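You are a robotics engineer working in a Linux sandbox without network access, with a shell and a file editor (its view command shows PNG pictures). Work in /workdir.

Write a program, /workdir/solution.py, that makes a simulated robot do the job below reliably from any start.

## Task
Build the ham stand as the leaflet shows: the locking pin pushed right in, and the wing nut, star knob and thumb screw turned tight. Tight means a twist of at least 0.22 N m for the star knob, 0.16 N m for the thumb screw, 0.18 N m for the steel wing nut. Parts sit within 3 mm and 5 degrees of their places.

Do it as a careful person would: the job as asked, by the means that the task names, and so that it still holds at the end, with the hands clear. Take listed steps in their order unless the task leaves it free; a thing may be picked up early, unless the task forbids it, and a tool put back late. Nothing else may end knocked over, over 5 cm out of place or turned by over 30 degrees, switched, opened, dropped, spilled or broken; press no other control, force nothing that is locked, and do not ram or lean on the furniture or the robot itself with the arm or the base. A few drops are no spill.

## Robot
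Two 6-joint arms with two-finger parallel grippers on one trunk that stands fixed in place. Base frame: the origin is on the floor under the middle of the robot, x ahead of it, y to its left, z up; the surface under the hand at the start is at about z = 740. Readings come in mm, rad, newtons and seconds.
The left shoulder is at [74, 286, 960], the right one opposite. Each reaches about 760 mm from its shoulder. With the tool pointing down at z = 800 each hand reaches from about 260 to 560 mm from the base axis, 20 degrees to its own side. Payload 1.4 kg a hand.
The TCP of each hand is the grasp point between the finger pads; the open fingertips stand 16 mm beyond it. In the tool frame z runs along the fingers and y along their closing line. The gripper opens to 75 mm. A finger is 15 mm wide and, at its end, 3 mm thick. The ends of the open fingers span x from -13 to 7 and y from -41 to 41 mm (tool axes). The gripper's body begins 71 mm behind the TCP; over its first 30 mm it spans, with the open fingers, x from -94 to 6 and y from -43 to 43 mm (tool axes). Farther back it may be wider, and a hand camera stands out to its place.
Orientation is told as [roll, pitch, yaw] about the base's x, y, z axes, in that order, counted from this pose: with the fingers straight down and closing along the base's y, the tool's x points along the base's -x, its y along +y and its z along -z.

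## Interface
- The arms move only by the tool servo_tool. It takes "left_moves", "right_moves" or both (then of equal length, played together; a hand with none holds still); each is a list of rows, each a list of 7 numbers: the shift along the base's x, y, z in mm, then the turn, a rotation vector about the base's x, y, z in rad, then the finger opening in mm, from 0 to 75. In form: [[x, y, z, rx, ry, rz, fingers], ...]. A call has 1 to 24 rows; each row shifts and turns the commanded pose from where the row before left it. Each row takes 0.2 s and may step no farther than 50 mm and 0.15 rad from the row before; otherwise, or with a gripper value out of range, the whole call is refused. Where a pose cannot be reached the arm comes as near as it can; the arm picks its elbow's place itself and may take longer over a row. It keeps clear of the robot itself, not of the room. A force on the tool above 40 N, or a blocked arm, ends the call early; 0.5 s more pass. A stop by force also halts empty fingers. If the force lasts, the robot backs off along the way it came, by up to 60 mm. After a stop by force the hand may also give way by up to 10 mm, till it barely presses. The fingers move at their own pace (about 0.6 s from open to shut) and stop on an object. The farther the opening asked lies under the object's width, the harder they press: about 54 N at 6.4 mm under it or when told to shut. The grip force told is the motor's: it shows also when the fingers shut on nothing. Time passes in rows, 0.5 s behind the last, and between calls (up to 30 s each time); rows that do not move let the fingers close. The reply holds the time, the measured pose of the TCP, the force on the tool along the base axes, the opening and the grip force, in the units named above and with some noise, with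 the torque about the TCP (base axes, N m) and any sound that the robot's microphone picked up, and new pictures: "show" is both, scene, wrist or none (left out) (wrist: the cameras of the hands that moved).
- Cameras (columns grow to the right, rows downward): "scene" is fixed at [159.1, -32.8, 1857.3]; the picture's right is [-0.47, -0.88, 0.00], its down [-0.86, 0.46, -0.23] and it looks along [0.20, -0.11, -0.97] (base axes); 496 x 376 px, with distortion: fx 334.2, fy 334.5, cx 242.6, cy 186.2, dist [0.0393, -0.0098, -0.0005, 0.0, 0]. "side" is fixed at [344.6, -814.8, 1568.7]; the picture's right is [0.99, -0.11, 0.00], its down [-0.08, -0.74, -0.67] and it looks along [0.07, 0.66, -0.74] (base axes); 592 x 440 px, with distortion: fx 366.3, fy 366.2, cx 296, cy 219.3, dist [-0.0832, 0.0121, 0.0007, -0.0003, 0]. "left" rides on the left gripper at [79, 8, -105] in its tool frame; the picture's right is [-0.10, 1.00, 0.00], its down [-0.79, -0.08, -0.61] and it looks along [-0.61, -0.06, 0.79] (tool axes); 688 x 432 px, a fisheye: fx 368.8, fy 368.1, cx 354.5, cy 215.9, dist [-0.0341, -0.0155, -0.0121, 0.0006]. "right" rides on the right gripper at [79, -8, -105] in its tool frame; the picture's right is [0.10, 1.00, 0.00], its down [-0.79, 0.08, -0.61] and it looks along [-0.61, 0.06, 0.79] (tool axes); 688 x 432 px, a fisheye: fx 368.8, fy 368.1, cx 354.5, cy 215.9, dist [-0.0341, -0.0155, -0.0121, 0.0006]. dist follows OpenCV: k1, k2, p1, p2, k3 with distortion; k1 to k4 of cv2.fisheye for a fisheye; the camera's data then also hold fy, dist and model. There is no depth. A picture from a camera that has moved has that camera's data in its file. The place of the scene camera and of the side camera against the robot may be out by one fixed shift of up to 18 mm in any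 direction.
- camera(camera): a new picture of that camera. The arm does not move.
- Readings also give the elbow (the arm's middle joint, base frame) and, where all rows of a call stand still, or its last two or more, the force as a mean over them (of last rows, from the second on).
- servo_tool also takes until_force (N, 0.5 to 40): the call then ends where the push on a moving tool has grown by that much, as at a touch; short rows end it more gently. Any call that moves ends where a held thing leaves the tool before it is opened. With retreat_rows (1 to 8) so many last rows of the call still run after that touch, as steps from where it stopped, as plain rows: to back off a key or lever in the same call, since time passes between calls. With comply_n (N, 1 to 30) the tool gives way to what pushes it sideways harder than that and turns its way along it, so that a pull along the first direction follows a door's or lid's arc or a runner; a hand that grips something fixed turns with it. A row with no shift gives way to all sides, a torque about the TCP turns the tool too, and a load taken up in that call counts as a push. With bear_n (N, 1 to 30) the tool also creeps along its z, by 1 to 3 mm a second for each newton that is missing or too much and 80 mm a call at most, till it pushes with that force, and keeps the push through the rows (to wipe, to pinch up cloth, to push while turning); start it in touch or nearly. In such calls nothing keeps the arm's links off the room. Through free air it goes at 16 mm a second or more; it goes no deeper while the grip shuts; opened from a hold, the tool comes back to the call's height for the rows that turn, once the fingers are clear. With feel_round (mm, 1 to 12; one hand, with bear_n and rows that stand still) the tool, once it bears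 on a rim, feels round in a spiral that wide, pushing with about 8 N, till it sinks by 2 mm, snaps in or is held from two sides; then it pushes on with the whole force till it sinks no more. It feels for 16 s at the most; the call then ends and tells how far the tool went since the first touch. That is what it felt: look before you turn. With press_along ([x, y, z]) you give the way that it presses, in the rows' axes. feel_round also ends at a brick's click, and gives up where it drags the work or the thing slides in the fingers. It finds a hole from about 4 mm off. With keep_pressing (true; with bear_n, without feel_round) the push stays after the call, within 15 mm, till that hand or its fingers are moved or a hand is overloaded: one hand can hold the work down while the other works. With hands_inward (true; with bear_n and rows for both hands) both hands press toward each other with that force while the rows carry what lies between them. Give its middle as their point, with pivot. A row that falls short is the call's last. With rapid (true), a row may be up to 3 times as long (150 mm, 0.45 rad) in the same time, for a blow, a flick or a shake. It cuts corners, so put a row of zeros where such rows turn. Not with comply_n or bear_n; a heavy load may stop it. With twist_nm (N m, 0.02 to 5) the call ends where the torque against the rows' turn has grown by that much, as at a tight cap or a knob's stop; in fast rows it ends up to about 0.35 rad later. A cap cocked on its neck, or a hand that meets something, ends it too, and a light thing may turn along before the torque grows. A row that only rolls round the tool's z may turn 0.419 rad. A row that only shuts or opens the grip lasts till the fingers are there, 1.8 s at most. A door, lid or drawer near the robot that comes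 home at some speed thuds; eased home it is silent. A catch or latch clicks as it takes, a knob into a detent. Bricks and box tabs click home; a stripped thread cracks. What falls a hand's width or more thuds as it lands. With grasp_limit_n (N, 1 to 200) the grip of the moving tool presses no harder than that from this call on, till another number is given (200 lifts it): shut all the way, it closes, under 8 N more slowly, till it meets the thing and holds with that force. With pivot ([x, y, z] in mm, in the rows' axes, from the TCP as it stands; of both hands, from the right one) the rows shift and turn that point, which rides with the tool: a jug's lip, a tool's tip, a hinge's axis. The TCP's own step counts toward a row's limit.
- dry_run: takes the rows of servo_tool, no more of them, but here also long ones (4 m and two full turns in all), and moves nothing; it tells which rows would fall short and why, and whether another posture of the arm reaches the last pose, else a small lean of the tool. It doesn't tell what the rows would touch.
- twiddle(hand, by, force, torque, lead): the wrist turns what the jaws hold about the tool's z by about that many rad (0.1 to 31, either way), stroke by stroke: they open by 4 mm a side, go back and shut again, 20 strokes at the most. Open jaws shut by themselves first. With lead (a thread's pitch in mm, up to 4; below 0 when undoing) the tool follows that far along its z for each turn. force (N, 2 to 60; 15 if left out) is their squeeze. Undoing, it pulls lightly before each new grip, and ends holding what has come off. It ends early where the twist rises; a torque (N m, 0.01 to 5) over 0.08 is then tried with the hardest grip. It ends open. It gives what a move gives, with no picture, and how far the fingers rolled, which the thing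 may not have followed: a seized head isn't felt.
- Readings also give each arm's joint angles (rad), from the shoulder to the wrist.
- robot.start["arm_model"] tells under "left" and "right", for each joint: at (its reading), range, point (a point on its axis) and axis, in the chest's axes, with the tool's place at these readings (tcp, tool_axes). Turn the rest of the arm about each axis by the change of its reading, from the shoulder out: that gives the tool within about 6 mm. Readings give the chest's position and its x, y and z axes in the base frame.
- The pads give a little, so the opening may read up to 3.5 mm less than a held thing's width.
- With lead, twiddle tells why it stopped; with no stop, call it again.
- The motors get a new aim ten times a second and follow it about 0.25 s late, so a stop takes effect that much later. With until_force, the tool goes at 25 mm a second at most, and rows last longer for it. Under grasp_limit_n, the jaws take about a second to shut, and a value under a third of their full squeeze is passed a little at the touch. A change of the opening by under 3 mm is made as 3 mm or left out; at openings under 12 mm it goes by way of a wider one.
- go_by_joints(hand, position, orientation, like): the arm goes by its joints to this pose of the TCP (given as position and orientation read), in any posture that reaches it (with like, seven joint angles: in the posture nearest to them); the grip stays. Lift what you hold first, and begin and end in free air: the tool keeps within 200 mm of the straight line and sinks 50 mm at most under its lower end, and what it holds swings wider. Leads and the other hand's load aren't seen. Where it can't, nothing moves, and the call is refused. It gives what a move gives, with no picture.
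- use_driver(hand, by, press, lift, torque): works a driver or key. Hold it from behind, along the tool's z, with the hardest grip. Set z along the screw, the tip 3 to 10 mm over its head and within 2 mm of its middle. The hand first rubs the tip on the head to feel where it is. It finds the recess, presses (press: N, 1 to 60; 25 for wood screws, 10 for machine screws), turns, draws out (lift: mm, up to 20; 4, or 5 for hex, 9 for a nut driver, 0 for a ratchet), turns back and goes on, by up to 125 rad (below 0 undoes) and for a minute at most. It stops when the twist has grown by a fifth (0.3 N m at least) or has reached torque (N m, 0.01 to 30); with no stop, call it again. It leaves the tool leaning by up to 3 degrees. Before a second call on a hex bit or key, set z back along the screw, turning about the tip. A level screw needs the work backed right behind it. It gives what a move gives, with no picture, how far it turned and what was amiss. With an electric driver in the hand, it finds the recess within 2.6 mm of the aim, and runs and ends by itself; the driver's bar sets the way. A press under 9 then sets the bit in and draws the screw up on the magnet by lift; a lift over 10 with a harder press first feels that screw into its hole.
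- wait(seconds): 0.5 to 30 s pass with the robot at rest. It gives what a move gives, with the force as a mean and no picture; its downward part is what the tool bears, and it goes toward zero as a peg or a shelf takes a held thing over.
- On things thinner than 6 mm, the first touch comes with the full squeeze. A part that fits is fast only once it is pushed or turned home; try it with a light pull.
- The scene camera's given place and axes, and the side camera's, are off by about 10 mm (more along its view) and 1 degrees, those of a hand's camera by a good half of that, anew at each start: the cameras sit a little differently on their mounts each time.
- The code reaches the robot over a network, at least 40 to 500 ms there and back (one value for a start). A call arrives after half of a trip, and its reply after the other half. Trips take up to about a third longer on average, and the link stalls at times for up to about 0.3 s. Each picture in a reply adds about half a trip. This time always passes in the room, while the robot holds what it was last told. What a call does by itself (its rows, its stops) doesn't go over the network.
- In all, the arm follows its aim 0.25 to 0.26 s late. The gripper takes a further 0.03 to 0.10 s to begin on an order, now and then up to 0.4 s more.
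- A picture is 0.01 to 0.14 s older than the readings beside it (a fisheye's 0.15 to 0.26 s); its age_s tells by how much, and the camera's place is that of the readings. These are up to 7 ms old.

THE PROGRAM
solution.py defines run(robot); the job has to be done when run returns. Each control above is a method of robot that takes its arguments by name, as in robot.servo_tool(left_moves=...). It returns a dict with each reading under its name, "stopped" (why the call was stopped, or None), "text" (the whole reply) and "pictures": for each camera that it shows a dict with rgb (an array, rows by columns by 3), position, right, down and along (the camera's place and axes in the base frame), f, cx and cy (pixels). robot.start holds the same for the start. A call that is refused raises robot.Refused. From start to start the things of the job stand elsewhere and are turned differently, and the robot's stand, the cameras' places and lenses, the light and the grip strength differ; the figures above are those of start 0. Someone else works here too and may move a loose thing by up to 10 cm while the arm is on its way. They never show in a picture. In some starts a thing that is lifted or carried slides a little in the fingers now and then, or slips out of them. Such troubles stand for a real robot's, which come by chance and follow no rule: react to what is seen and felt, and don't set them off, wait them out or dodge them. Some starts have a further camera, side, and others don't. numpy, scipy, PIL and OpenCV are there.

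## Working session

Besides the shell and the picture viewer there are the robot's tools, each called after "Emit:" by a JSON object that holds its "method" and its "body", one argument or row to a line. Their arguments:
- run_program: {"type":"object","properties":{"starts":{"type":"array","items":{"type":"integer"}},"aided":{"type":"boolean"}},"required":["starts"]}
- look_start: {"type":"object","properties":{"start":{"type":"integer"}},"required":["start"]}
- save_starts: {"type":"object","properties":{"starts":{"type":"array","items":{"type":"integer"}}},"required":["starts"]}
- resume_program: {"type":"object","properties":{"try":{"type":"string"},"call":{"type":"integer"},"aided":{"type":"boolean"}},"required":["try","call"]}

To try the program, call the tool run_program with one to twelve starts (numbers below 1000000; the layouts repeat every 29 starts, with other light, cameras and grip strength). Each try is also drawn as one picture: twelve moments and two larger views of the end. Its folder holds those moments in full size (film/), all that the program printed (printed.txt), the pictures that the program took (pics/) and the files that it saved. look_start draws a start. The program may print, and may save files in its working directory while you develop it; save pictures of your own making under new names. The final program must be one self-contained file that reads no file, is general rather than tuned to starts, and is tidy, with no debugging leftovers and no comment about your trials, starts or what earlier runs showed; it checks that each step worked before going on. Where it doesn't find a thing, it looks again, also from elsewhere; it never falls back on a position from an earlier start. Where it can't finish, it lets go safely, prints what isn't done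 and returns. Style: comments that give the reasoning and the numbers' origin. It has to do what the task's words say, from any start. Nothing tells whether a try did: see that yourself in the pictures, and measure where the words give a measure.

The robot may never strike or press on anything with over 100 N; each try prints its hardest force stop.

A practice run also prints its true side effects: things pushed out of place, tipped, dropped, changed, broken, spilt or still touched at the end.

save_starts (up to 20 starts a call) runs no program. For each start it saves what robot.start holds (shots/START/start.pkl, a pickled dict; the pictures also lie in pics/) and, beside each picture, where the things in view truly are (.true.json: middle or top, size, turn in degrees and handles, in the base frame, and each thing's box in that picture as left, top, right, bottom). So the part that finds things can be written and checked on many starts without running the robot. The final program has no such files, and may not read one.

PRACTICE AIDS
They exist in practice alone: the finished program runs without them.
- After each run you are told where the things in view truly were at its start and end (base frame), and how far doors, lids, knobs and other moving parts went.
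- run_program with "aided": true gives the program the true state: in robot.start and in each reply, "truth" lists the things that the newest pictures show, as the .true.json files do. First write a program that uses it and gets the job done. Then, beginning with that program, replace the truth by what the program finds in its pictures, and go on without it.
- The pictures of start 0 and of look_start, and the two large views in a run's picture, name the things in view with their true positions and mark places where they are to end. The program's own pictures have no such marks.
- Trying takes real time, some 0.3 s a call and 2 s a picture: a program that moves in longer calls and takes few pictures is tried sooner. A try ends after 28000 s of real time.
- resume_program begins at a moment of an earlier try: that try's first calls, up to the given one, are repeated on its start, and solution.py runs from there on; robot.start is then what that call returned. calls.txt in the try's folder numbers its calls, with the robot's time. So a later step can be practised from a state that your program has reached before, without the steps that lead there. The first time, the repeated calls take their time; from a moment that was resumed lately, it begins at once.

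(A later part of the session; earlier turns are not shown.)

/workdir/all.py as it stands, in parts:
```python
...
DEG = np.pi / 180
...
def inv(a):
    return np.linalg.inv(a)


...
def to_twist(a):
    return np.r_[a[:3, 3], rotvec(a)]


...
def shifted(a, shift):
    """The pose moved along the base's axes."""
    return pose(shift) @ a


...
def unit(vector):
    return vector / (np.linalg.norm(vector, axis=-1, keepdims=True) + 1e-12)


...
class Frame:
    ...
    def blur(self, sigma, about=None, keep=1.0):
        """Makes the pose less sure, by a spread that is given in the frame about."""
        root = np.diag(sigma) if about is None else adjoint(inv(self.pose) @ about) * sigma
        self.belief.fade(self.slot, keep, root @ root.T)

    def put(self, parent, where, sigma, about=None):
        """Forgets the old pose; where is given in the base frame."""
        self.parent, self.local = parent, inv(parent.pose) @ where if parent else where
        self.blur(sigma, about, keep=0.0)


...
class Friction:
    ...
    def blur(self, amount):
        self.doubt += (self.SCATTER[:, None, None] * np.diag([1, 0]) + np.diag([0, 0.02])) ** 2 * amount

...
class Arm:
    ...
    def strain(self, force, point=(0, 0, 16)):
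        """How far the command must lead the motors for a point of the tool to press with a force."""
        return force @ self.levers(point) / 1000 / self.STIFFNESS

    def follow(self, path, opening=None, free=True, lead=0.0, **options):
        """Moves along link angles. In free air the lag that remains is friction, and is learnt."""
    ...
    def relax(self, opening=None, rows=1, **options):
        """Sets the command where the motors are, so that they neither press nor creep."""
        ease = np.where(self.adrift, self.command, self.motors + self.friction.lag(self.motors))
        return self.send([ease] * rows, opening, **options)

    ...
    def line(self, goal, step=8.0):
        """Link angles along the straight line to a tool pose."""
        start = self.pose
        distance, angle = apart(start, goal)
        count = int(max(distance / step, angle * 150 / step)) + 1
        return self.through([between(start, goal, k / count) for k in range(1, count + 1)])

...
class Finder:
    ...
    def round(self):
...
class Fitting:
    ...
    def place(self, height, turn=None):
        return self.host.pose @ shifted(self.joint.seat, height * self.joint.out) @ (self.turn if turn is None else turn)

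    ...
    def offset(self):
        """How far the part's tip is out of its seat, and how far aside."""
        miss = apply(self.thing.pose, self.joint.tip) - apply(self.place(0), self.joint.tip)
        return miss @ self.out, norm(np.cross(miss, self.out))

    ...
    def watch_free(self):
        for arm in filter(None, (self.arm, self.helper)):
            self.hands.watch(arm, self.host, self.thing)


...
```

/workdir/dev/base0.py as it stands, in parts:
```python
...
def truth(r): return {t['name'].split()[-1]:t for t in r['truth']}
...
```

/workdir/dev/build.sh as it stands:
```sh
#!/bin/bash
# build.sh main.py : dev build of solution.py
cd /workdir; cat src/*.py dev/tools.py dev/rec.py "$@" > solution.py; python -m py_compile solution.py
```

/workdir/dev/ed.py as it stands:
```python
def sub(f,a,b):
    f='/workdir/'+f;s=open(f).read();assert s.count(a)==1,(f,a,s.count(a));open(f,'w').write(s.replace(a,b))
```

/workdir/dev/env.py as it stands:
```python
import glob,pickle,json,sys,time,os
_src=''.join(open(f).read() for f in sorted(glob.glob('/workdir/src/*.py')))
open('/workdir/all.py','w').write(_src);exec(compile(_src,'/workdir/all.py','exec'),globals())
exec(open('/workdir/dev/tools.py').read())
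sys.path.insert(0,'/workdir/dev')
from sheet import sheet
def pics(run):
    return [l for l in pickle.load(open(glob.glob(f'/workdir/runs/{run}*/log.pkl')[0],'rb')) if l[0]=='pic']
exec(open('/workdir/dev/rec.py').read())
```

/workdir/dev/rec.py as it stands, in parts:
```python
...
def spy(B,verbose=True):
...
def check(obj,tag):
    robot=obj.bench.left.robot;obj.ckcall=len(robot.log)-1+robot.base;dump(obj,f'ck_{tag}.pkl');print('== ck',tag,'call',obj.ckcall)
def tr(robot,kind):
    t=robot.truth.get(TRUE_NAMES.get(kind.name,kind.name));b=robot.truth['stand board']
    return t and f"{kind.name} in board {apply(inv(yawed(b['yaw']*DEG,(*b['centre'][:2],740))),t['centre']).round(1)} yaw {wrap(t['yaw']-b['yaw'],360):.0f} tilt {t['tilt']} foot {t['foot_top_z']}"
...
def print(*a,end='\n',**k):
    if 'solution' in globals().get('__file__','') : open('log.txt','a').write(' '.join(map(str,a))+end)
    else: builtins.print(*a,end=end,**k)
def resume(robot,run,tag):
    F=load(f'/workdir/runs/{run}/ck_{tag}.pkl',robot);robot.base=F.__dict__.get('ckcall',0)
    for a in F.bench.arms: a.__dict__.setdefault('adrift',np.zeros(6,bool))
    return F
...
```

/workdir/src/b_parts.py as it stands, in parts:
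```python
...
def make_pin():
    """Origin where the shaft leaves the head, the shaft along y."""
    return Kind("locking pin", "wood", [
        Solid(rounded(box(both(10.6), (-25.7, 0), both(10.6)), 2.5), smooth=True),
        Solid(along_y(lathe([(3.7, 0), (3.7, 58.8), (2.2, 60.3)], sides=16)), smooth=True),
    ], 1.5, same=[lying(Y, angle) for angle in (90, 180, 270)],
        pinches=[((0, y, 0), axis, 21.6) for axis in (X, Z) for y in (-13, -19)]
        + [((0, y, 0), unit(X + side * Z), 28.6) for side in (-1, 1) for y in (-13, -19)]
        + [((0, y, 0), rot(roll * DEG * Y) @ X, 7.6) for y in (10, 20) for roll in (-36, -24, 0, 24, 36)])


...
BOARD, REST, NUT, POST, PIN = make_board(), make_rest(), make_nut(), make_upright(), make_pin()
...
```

```bash
cd /workdir; python - <<'E'
import sys;sys.path.insert(0,'dev')
from ed import sub
sub('src/b_parts.py','''        + [((0, y, 0), unit(X + side * Z), 28.6) for side in (-1, 1) for y in (-13, -19)]
''','')
E
cat > dev/m11.py <<'E'

@guarded
def run(robot):
    W=resume(robot,'051_start3','end3');B=W.bench;spy(B,False);arm=W.arm;b=B.things[BOARD];th=W.thing
    def rep(tag):
        f=arm.force;txt=[l for l in robot.last['text'].splitlines() if 'sound' in l or 'hear' in l or 'click' in l];th.blur([.1,3,.1,.003,.1,.003]);b.blur([.5,2,.01,.0001,.0001,.008]);W.watch_free();print(tag,len(robot.log)-1,np.round(W.offset(),1),np.round(to_twist(inv(W.place(0))@th.pose)[3:]/DEG,1),f,tr(robot,PIN),robot.truth['upright']['centre'],txt)
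    th.put(b,W.place(8),[.3,3,.3,.01,.25,.01]);arm.relax();rep('now')
    for F in (0,2,4,6,8,10):
        arm.follow(arm.line(shifted(arm.pose,-6*W.out),1.5),free=False,lead=arm.strain(-F*W.out));rep(f'F{F}')
    check(W,'a')
E
dev/build.sh dev/m11.py
```

```text
(no output)
```

Emit:
{"method": "resume_program", "body": {
  "try": "051_start3",
  "call": 678,
  "aided": true
}}

```text
start 3: the program ran to its end; ended at 1471 s after 21 calls; force stops 0; side effects: jamonero board is still touched; picture: runs/052_start3/film.png
truly, at the start (base frame, mm): stand board middle [419.0, -87.0, 772.0], turned -89.0 degrees; spiked rest middle [297.0, 373.0, 765.0], turned 109.0 degrees; upright middle [517.0, 404.0, 832.0], turned -123.0 degrees; locking pin middle [293.0, -328.0, 751.0], turned 163.0 degrees; wooden arm middle [585.0, -402.0, 750.0], turned -101.0 degrees; hoof ring middle [442.0, 259.0, 818.0], turned -91.0 degrees; steel wing nut middle [295.0, -99.0, 747.0], turned -139.0 degrees; star knob middle [456.0, -363.0, 751.0], turned 128.0 degrees; thumb screw middle [547.0, 155.0, 748.0], turned 176.0 degrees; pine holder middle [442.0, 264.0, 762.0], turned -91.0 degrees; leaflet middle [722.0, -101.0, 873.0], turned -88.0 degrees
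truly, at the end (base frame, mm): stand board middle [441.0, -86.0, 772.0], turned -82.0 degrees; spiked rest middle [426.0, 28.0, 789.0], turned -82.0 degrees; upright middle [462.0, -235.0, 856.0], turned 98.0 degrees; locking pin middle [443.0, -238.0, 784.0], turned 98.0 degrees; wooden arm middle [585.0, -402.0, 750.0], turned -101.0 degrees; hoof ring middle [442.0, 259.0, 818.0], turned -91.0 degrees; steel wing nut middle [432.0, -19.0, 778.0], turned 43.0 degrees; star knob middle [456.0, -363.0, 751.0], turned 128.0 degrees; thumb screw middle [547.0, 155.0, 748.0], turned 176.0 degrees; leaflet middle [722.0, -101.0, 873.0], turned -88.0 degrees
```

```bash
cd /workdir; cat runs/052*/log.txt; cd dev; python show.py 052 pin pad70 2 3 8 9 17 18
```

```text
now 3 [8.3 0.1] [-0.1  1.4  0.1] [-0.1  0.  -0.9] locking pin in board [149.6 -25.6  44. ] yaw -179 tilt 165 foot [769.0, 798.0] [421.0, -236.0, 856.0] []
F0 6 [3.4 0.4] [-0.3  0.4  0.4] [-2.6  4.8  0.3] locking pin in board [149.7 -20.6  44. ] yaw -179 tilt 165 foot [769.0, 798.0] [421.0, -236.0, 856.0] []
F2 9 [0.3 0.5] [-0.5 -4.1  0.7] [-4.9  5.8  0.2] locking pin in board [149.7 -18.6  43. ] yaw -180 tilt 165 foot [770.0, 797.0] [421.0, -236.0, 856.0] []
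F4 12 [0.3 0.6] [-0.4 -6.3  0.8] [-8.   5.6  2.5] locking pin in board [149.7 -18.6  43. ] yaw -180 tilt 165 foot [770.0, 797.0] [421.0, -236.0, 856.0] []
F6 15 [0.2 0.6] [-0.5 -6.4  0.8] [-8.3  5.4  0.3] locking pin in board [150.4 -19.3  43. ] yaw -180 tilt 165 foot [770.0, 797.0] [425.0, -237.0, 856.0] []
F8 18 [0.2 0.6] [-0.5 -6.4  0.8] [-8.1  2.7  0.1] locking pin in board [150.1 -18.5  44. ] yaw -180 tilt 165 foot [769.0, 798.0] [437.0, -236.0, 856.0] []
F10 21 [0.2 0.6] [-0.5 -6.4  0.8] [-5.5  3.8  1.7] locking pin in board [150.8 -19.2  44. ] yaw -180 tilt 165 foot [769.0, 798.0] [462.0, -235.0, 856.0] []
== ck a call 699
calls 22 pics 0 real 31 robot 26 clock 1470.9
```

View /workdir/v/a.png

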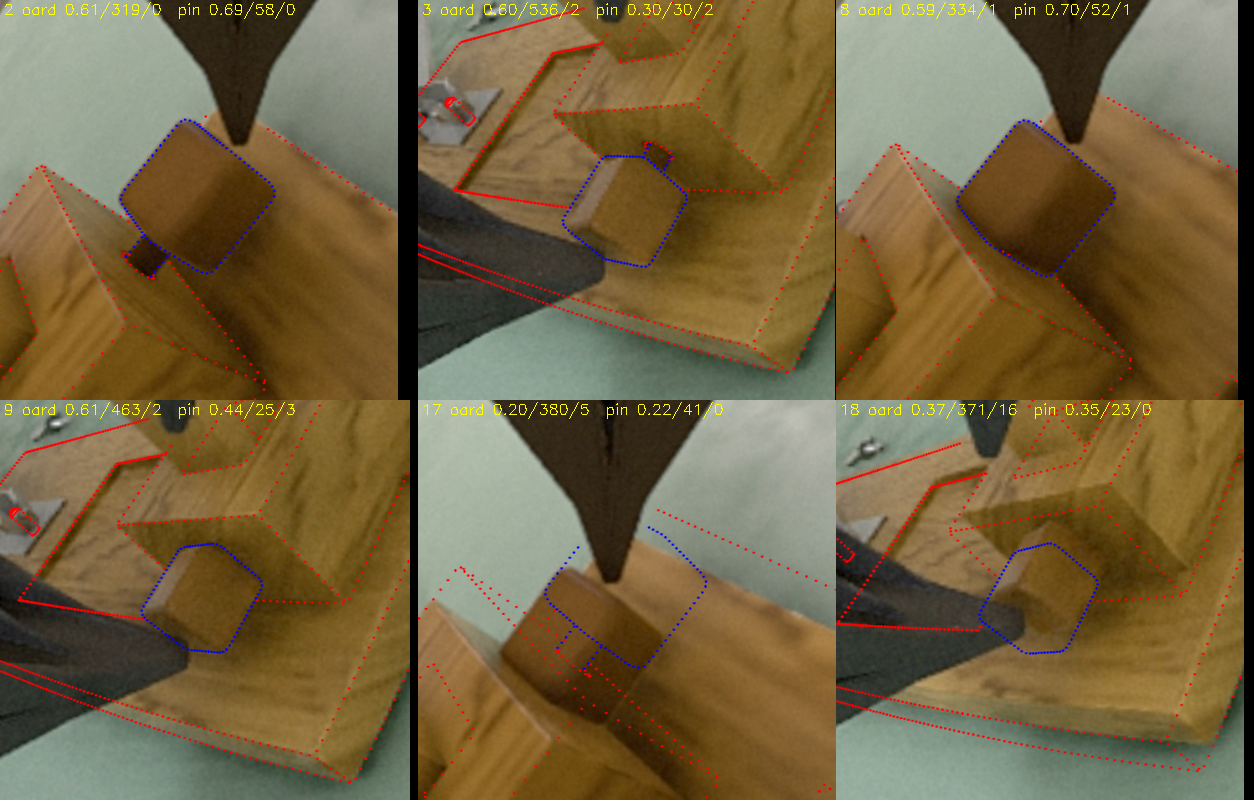

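```bash
cd /workdir; wc -l src/*.py; ls dev; cat src/a_geometry.py src/b_parts.py
```

```text
   260 src/a_geometry.py
   212 src/b_parts.py
   156 src/c_vision.py
    87 src/d_belief.py
   322 src/e_arm.py
   201 src/f_bench.py
   350 src/g_search.py
   163 src/h_plans.py
   102 src/i_hands.py
   139 src/j_fitting.py
    39 src/k_threads.py
  2031 total
b1.py
b2.py
base0.py
build.sh
c1.pkl
c1.py
c2.py
cache
cal008.pkl
cal009.pkl
cfg.py
ck.py
ed.py
env.py
f1.py
f2.py
f3.py
f4.py
f5.py
f6.py
f7.py
f8.py
fake.py
g1.py
g2.py
g3.py
h1.py
k0.py
k1.py
k2.py
k3.py
k4.py
m1.py
m10.py
m11.py
m2.py
m3.py
m4.py
m5.py
m6.py
m7.py
m8.py
m9.py
mount008.pkl
notes.py
p1.py
p2.py
p3.py
p4.py
p5.py
p6.py
p7.py
p8.py
p9.py
pfit.py
plot.py
pm.py
r1.py
r2.py
r3.py
r4.py
rec.py
s1.py
s2.py
sheet.py
show.py
t1.py
t10.py
t11.py
t12.py
t13.py
t2.py
t3.py
t4.py
t5.py
t6.py
t7.py
t8.py
t9.py
tools.py
top.py
import contextlib
import functools
import itertools

import cv2
import numpy as np
from scipy.linalg import block_diag
from scipy.spatial import ConvexHull
from scipy.spatial.distance import cdist
from scipy.spatial.transform import Rotation


class Trouble(Exception):
    """A step did not work."""


# ------------------------------------------------------------------ geometry
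# Lengths are in mm, angles in rad. A pose is a 4 x 4 matrix; a twist is a
# shift followed by a rotation vector.

DEG = np.pi / 180
X, Y, Z = np.eye(3)


def rot(vector):
    """Rotation matrix of a rotation vector."""
    return cv2.Rodrigues(np.asarray(vector, float))[0]


def rotvec(matrix):
    return Rotation.from_matrix(matrix[:3, :3]).as_rotvec()


def pose(place=(0, 0, 0), turn=None):
    out = np.eye(4)
    out[:3, 3] = place
    if turn is not None:
        out[:3, :3] = turn if np.ndim(turn) == 2 else rot(turn)
    return out


def yawed(angle, place=(0, 0, 0)):
    return pose(place, angle * Z)


def inv(a):
    return np.linalg.inv(a)


def apply(a, points):
    """Moves points by a pose, or by each of a stack of poses."""
    shift = a[..., :3, 3] if a.ndim == 2 else a[..., None, :3, 3]
    return np.asarray(points, float) @ np.swapaxes(a[..., :3, :3], -1, -2) + shift


def from_twist(twist):
    return pose(twist[:3], twist[3:])


def to_twist(a):
    return np.r_[a[:3, 3], rotvec(a)]


def adjoint(a):
    """Carries a small twist from the frame a into the frame that a is given in."""
    out = np.kron(np.eye(2), a[:3, :3])
    out[:3, 3:] = np.cross(a[:3, 3], a[:3, :3].T).T
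    return out


def shifted(a, shift):
    """The pose moved along the base's axes."""
    return pose(shift) @ a


def turned(a, point, vector):
    """The pose turned about a point, both given in the base frame."""
    return pose(point, vector) @ pose(-np.asarray(point, float)) @ a


def between(a, b, share):
    """Straight line for the place, even turn for the axes."""
    turn = rot(share * rotvec(b[:3, :3] @ a[:3, :3].T))
    return pose(a[:3, 3] + share * (b[:3, 3] - a[:3, 3]), turn @ a[:3, :3])


def apart(a, b):
    """Distance and angle between two poses."""
    return norm(a[:3, 3] - b[:3, 3]), norm(rotvec(a[:3, :3].T @ b[:3, :3]))


def norm(vector):
    return float(np.linalg.norm(vector))


def unit(vector):
    return vector / (np.linalg.norm(vector, axis=-1, keepdims=True) + 1e-12)


def wrap(angle, period=2 * np.pi):
    return (angle + period / 2) % period - period / 2


def heading(vector):
    return float(np.arctan2(vector[1], vector[0]))


class Solid:
    """A convex body, the hull of some points, less convex holes.

    A smooth one shows only its silhouette.
    """

    def __init__(self, points, holes=(), smooth=False):
        self.points, self.holes, self.smooth = np.asarray(points, float), holes, smooth
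        hull = ConvexHull(self.points)
        first = np.unique(hull.equations.round(4) + 0.0, axis=0, return_index=True)[1]
        self.planes = hull.equations[first]
        self.edges = []
        for i, (corners, neighbours) in enumerate(zip(hull.simplices, hull.neighbors)):
            for k, j in enumerate(neighbours):
                n1, n2 = hull.equations[i, :3], hull.equations[j, :3]
                if i < j and n1 @ n2 < 0.9999:
                    self.edges.append((*np.delete(corners, k), n1, n2))

    def span(self, eye, rays, grow):
        """Where the rays eye + t * ray enter and leave the hull."""
        height = self.planes[:, :3] @ eye + self.planes[:, 3] - grow
        rate = rays @ self.planes[:, :3].T + 1e-12
        t = -height / rate
        return (np.where(rate < 0, t, 0).max(axis=1).clip(0),
                np.where(rate > 0, t, 1).min(axis=1).clip(max=1))

    def hides(self, eye, rays, grow):
        enter, leave = self.span(eye, rays, grow)
        hit = enter < leave
        for hole in self.holes:
            index = np.flatnonzero(hit)
            a, b = hole.span(eye, rays[index], 0.1)
            hit[index[(a <= enter[index]) & (b >= leave[index])]] = False
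        return hit

    def distance(self, points):
        """A lower bound of the distance to the hull; negative inside."""
        return (points @ self.planes[:, :3].T + self.planes[:, 3]).max(axis=-1)

    def gap(self, points):
        """The same, but a point in a hole is outside."""
        return np.max([self.distance(points)] + [-hole.distance(points) for hole in self.holes], axis=0)


class Model:
    """Solids in one frame, with points spread along their edges."""

    def __init__(self, solids, step=2.0):
        self.solids = solids
        rows = []
        for solid in solids:
            for body in (solid, *solid.holes):
                for i, j, n1, n2 in body.edges:
                    a, b = body.points[i], body.points[j]
                    crease = n1 @ n2 < np.cos(35 * DEG) and not solid.smooth
                    if crease or body is solid:
                        count = max(1, round(norm(b - a) / step))
                        for share in (np.arange(count) + 0.5) / count:
                            rows.append([*(a + share * (b - a)), *unit(b - a), *n1, *n2,
                                         crease, body is not solid, norm(b - a) / count])
        rows = np.array(rows).reshape(-1, 15)
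        self.points, self.tangents, self.n1, self.n2 = np.split(rows[:, :12], 4, axis=1)
        self.crease, self.of_hole, self.length = rows[:, 12] > 0, rows[:, 13] > 0, rows[:, 14]
        # Where two solids meet flush, one face of the edge is buried and no edge shows.
        def buried(direction):
            return self.distance(self.points + 0.2 * direction) < 0
        across = unit(self.n1 - self.n2)
        self.seam = (buried(across) | buried(-across)) & ~buried(self.n1 + self.n2) & ~self.of_hole
        corners = np.vstack([solid.points for solid in solids])
        self.corners = corners[ConvexHull(corners).vertices]
        self.middle = (corners.min(axis=0) + corners.max(axis=0)) / 2
        self.radius = np.linalg.norm(corners - self.middle, axis=1).max()

    def hides(self, eye, points, grow=-0.15):
        hidden = np.zeros(len(points), bool)
        rays = points - eye
        # Only rays that pass through the bounding sphere can be blocked.
        t = (rays @ (self.middle - eye) / (rays ** 2).sum(axis=1)).clip(0, 1)
        near = np.linalg.norm(eye + t[:, None] * rays - self.middle, axis=1) < self.radius + 3
        for solid in self.solids:
            index = np.flatnonzero(near & ~hidden)
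            if len(index):
                hidden[index] = solid.hides(eye, rays[index], grow)
        return hidden

    def outline(self, eye):
        """Indices of the edge points that show as an edge from the eye."""
        sight = eye - self.points
        front1, front2 = (self.n1 * sight).sum(axis=1) > 0, (self.n2 * sight).sum(axis=1) > 0
        index = np.flatnonzero((self.of_hole | (front1 != front2) | (self.crease & front1)) & ~self.seam)
        return index[~self.hides(eye, self.points[index])]

    def distance(self, points):
        return np.min([solid.distance(points) for solid in self.solids], axis=0)

    def gap(self, points):
        return np.min([solid.gap(points) for solid in self.solids], axis=0)


class Group:
    """Models that move as one, each given with its pose."""

    def __init__(self, parts):
        self.parts = parts
        self.points = np.vstack([apply(where, model.points) for model, where in parts])
        self.tangents = np.vstack([model.tangents @ where[:3, :3].T for model, where in parts])
        self.length = np.concatenate([model.length for model, _ in parts])

    def outline(self, eye):
        shown, first = [], 0
        for model, where in self.parts:
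            index = first + model.outline(apply(inv(where), eye))
            for other, back in ((other, inv(there)) for other, there in self.parts if other is not model):
                index = index[~other.hides(apply(back, eye), apply(back, self.points[index]), -0.3)]
            shown.append(index)
            first += len(model.points)
        return np.concatenate(shown)


def box(x, y, z):
    return np.array(list(itertools.product(x, y, z)), float)


def rounded(corners, radius):
    """Points of a box, given by its corners, with rounded edges."""
    ways = unit(box((0, 1), (0, 1), (0, 1))[1:])
    return np.vstack([corner + np.sign(corner - corners.mean(axis=0)) * radius * (ways - 1) for corner in corners])


def both(half):
    return -half, half


def lathe(profile, centre=(0, 0), sides=24):
    """Points of a round body along z, from (radius, z) pairs."""
    angles = np.arange(sides) * 2 * np.pi / sides
    return np.array([[centre[0] + r * np.cos(a), centre[1] + r * np.sin(a), z]
                     for r, z in profile for a in angles])


def along_x(points):
    """Lays a body that was built along z along x."""
    return points[:, [2, 0, 1]]


def along_y(points):
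    """Lays a body that was built along z along y."""
    return points[:, [0, 2, 1]]


def plate(outline, y):
    """A flat piece from its (x, z) outline and its span in y."""
    return np.array([[x, side, z] for x, z in outline for side in y], float)


# ------------------------------------------------------------------ the parts
# All sizes were measured on close pictures of the parts, to about 0.3 mm.

TABLE = 740.0
HALF_TURN = yawed(np.pi)
UPRIGHT = np.eye(4)


class Kind:
    """What is known of a part before it is seen.

    rests: the ways it can lie on the table, the last shaky of them too shaky to put it down so;
    perches: the ways it stands in the holder.
    same: turns that leave it as it is; alike: turns that change it little.
    pinches: (middle, closing line, width) of the places to take it by.
    """

    def __init__(self, name, colour, solids, step, rests=(UPRIGHT,), shaky=0, perches=(),
                 same=(), alike=(), pinches=()):
        self.name, self.colour, self.model = name, colour, Model(solids, step)
        self.same, self.alike, self.pinches = [np.eye(4), *same], [np.eye(4), *alike], pinches
        self.rests = [shifted(rest, Z * (TABLE - apply(rest, self.model.corners)[:, 2].min())) for rest in rests]
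        self.stands = [rest @ turn for rest in self.rests[:len(rests) - shaky] for turn in self.same
                       if abs(apply(rest @ turn, self.model.corners)[:, 2].min() - TABLE) < 0.1]
        self.perches = [pose(Z * (TABLE + height)) for height in perches]
        cells = np.unique((self.model.points / 5).round(), axis=0, return_index=True)[1]
        self.skin = self.model.points[cells]


def lying(axis, degrees=90):
    return pose(turn=axis * degrees * DEG)


def mirrored(outline):
    return [(-x, z) for x, z in outline]


def bore(radius, z, centre=(0, 0)):
    return lathe([(radius, z[0]), (radius, z[1])], centre, 16)


def make_board():
    """Origin on the table under its middle, x toward the socket."""
    tray = Solid(box((-25, 95.3), both(46.1), (23.8, 24)))  # only its rim shows
    cross = [Solid(along_y(bore(4.6, (15.3 * side, 34.8 * side), (150, 44.5)))) for side in (-1, 1)]
    mortise = Solid(box((134.7, 165.3), both(15.3), (24, 64)))
    return Kind("board", "wood", [
        Solid(box(both(200), both(80), (6, 24)), [tray]),
        Solid(box((115.2, 184.8), both(34.8), (24, 64)), [mortise, *cross]),
        Solid(lathe([(4, 24), (4, 32), (3, 33)], (-150, 0), 16)),
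        Solid(lathe([(3.2, 24), (3.2, 40.5), (1.7, 42)], (-68, 0), 16)),
    ], 3.0, rests=[], perches=[0], alike=[HALF_TURN])


def make_rest():
    """Origin under the peg hole, x along the tail."""
    solids = [Solid(box((-30, 100), both(20), (0, 3)), [Solid(bore(4.1, (0, 3))), Solid(bore(3.2, (0, 3), (82, 0)))])]
    wing = np.array([(-30, 20, 15), (22.2, 20, 15), (-22, 58.2, 48.2), (14, 58.2, 48.2)])
    for side in (-1, 1):
        solids.append(Solid(box((-30, 51.5), (17 * side, 20 * side), (3, 15.8))))
        solids.append(Solid(np.vstack([wing, wing + (0, -2.1, 2.1)]) * (1, side, 1)))
        solids.append(Solid(lathe([(2.3, 3), (2.3, 17), (0.3, 23)], (18 * side, 0), 10), smooth=True))
    pinches = [((x, 0, 9), Y, 40) for x in (34, 44)]
    pinches += [((-2, 44 * side, 37.3), unit(np.array([0, -33.2 * side, 38.2])), 3) for side in (-1, 1)]
    return Kind("spiked rest", "steel", solids, 2.0, pinches=pinches)


def make_nut():
    """Origin under the hub, wings along x."""
    wing = [(5, 1.3), (11.3, 4), (18, 12.3), (17.2, 18.8), (13.7, 21), (10.3, 20.3), (5, 9.7)]
    return Kind("wing nut", "steel", [
        Solid(lathe([(6.8, 0), (6.6, 10)], sides=20), [Solid(bore(3, (0, 10)))]),
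        Solid(plate(wing, both(1.7))), Solid(plate(mirrored(wing), both(1.7))),
    ], 1.0, rests=[lying(X), UPRIGHT], same=[HALF_TURN], pinches=[((0, 0, 15), X, 36)])


def make_upright():
    """Origin under its foot, the cross hole along y."""
    return Kind("upright", "wood", [
        Solid(np.vstack([box(both(13), both(13), (0,)), box(both(15), both(15), (4, 150))]),
              [Solid(along_y(bore(4.5, both(15), (0, 20.3))))]),
        Solid(np.vstack([box(both(9), both(9), (150, 165.5)), box(both(7), both(7), (169,))])),
        Solid(lathe([(3.5, 169), (3.5, 184), (2.5, 185)], sides=16)),
    ], 2.0, rests=[UPRIGHT, lying(X), lying(Y)], same=[HALF_TURN], alike=[yawed(90 * DEG)],
        pinches=[((0, 0, z), axis, 30) for z in (135, 100, 65) for axis in (X, Y)])


def make_pin():
    """Origin where the shaft leaves the head, the shaft along y."""
    return Kind("locking pin", "wood", [
        Solid(rounded(box(both(10.6), (-25.7, 0), both(10.6)), 2.5), smooth=True),
        Solid(along_y(lathe([(3.7, 0), (3.7, 58.8), (2.2, 60.3)], sides=16)), smooth=True),
    ], 1.5, same=[lying(Y, angle) for angle in (90, 180, 270)],
        pinches=[((0, y, 0), axis, 21.6) for axis in (X, Z) for y in (-13, -19)]
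        + [((0, y, 0), rot(roll * DEG * Y) @ X, 7.6) for y in (10, 20) for roll in (-36, -24, 0, 24, 36)])


def make_arm():
    """Origin under the big hole, the small one toward -x."""
    holes = [Solid(box(both(9.1), both(9.1), (0, 20))), Solid(box((-86.1, -73.9), both(6.1), (0, 20)))]
    return Kind("wooden arm", "wood", [Solid(box((-105, 25), both(20), (0, 20)), holes)], 2.0,
                same=[pose((0, 0, 20), np.pi * X)], alike=[yawed(np.pi, (-80, 0, 0))],
                pinches=[((x, 0, 10), Y, 40) for x in (-20, -45, -90)] + [((x, 0, 10), Z, 20) for x in (-40, -95)])


def make_knob():
    """Origin under the hub. Its lobes are rounded, so only their silhouette counts."""
    lobe = np.array([[r * np.cos(a * DEG), side * r * np.sin(a * DEG), 0]
                     for r, a in ((19.9, 4), (18.8, 12), (16.3, 32)) for side in (-1, 1)] + [[-3, 0, 0]])
    lobe = np.vstack([lobe + 9.5 * Z, lobe + 19.4 * Z, 0.75 * lobe + 23 * Z])
    turns = [yawed(angle * DEG) for angle in range(0, 360, 60)]
    solids = [Solid(lathe([(14.3, 0), (14.3, 9.5)]), smooth=True)]
    solids += [Solid(apply(turn, lobe), smooth=True) for turn in turns]
    return Kind("star knob", "dark", solids, 1.5, same=turns[1:], alike=[yawed(30 * DEG)],
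                pinches=[((0, 0, 14), turn[:3, 1], 35) for turn in turns[:3]])


def make_ring():
    """Origin on top of the square peg, the ring's axis along x."""
    def hoop(radius):
        return along_x(lathe([(radius, -11), (radius, 11)], (0, 42), 48))
    band = [((0, 33.7 * np.sin(a), 42 + 33.7 * np.cos(a)), X, 22) for a in np.array([0, 50, -50, 90, -90]) * DEG]
    return Kind("hoof ring", "steel", [
        Solid(hoop(35.5), [Solid(hoop(32))]),
        Solid(box(both(11), both(9.4), (74, 86)), [Solid(bore(3.8, (76, 86)))]),
        Solid(box(both(11), both(11), (0, 8.3))),
        Solid(box(both(6), both(6), (-19, 0))),
    ], 2.0, rests=[lying(Y)], perches=[45], same=[HALF_TURN], pinches=[*band, ((0, 0, 81), Y, 18.8)])


def make_screw():
    """Origin at the tip, the paddle along x."""
    paddle = [(8.4, 44), (17, 52), (17, 60.7), (15.5, 63.3), (12, 65)]
    return Kind("thumb screw", "steel", [
        Solid(lathe([(2.9, 0), (3.65, 1), (3.65, 38)], sides=16)),
        Solid(lathe([(8.1, 38), (8.1, 44)], sides=20)),
        Solid(plate(paddle + mirrored(paddle), both(2.2))),
    ], 1.2, rests=[lying(X), UPRIGHT], shaky=1, perches=[7], same=[HALF_TURN],
        pinches=[((0, 0, 56), X, 34), ((0, 0, 56), Y, 4.4), ((0, 0, 29), X, 7.3), ((0, 0, 18), X, 7.3)])


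def make_holder():
    holes = [Solid(box((-81, -49), both(16), (5, 45))), Solid(bore(4.4, (7, 45), (70, 0)))]
    return Kind("holder", "wood", [Solid(box(both(95), both(40), (0, 45)), holes)], 3.0, alike=[HALF_TURN])


def make_leaflet():
    """Origin under the middle of its lower edge; it leans back along y. Made 12 mm too big, as it is only kept clear of."""
    foot, top = box(both(222), (-12, 205), (0, 8)), box(both(222), (180, 205), (275,))
    return Kind("leaflet", "steel", [Solid(np.vstack([foot, top]))], 8.0)


BOARD, REST, NUT, POST, PIN = make_board(), make_rest(), make_nut(), make_upright(), make_pin()
ARM, KNOB, RING, SCREW = make_arm(), make_knob(), make_ring(), make_screw()
HOLDER, LEAFLET = make_holder(), make_leaflet()

# ------------------------------------------------------------------ the hand
# A finger, measured on its silhouette: at each z of the tool its back edge
# and its thickness. Its front edge is straight, at x = 7, and its inner face
# draws back by 3 mm from tip to root.

FINGER_Z = np.array([16, 4.4, -10.2, -52.2])
FINGER_BACK = np.array([-3.4, -16.7, -29, -63.6])
FINGER_THICK = np.array([2.5, 4.4, 6.4, 21.5])


def finger_faces(z):
    """y of the inner and the outer face of a shut finger."""
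    inner = 3.07 * (16 - z) / 70 - 0.15
    return inner, inner + np.interp(-z, -FINGER_Z, FINGER_THICK)


@functools.lru_cache(maxsize=None)
def fingers(opening):
    solids = []
    for side in (-1, 1):
        levels = [box((back, 6.9), side * (opening / 2 + np.array(finger_faces(z))), (z,))
                  for z, back in zip(FINGER_Z, FINGER_BACK)]
        solids += [Solid(np.vstack(levels[:3]), smooth=True), Solid(np.vstack(levels[2:]), smooth=True)]
    return Model(solids)


PALM = Model([Solid(box((-94, 9), both(66), (-100, -50)))], 50)


@functools.lru_cache(maxsize=None)
def hand_body(opening):
    """The hand as an obstacle to the other one: fingers, their roots, palm and motors, camera."""
    return Model([*fingers(opening).solids, Solid(box((-97, 9), both(max(opening / 2 + 26, 46)), (-100, -48))),
                  Solid(lathe([(34, -100), (34, -200)], (-44, 0), 8)), Solid(box((-15, 103), both(25), (-130, -96)))], 50)


@functools.lru_cache(maxsize=None)
def hand_balls(opening):
    """Balls (x, y, z, radius) that cover the hand, finest at the fingertips."""
    balls = []
    for z in (16, 12, 8, 3, -3, -10, -20, -30, -41):
        back = np.interp(-z, -FINGER_Z, FINGER_BACK)
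        for x in np.linspace(back, 7, int((7 - back) / (5 if z > -12 else 12)) + 2):
            balls += [(x, side * (opening / 2 + y), z, 0) for y in finger_faces(z) for side in (-1, 1)]
    balls += [(x, side * (opening / 2 + y), -57, 8)                    # the fingers' roots
              for x in np.linspace(-87, 0, 7) for y in (10, 17) for side in (-1, 1)]
    balls += [(x, y, -80, 17) for x in (-78, -55, -33, -10) for y in (-28, 0, 28)]
    balls += [(-44, 0, z, 32) for z in (-115, -145)]                   # the motors
    balls += [(x, 0, -121, 7) for x in (0, 20, 40, 60)]                # the camera's rod
    balls += [(86, y, -113, 17) for y in (-8, 8)]                      # the camera
    balls = np.array(balls)
    # The hand's turn is less sure than its place, so the balls grow toward the wrist.
    balls[:, 3] += 0.03 * (16 - balls[:, 2])
    return balls
```

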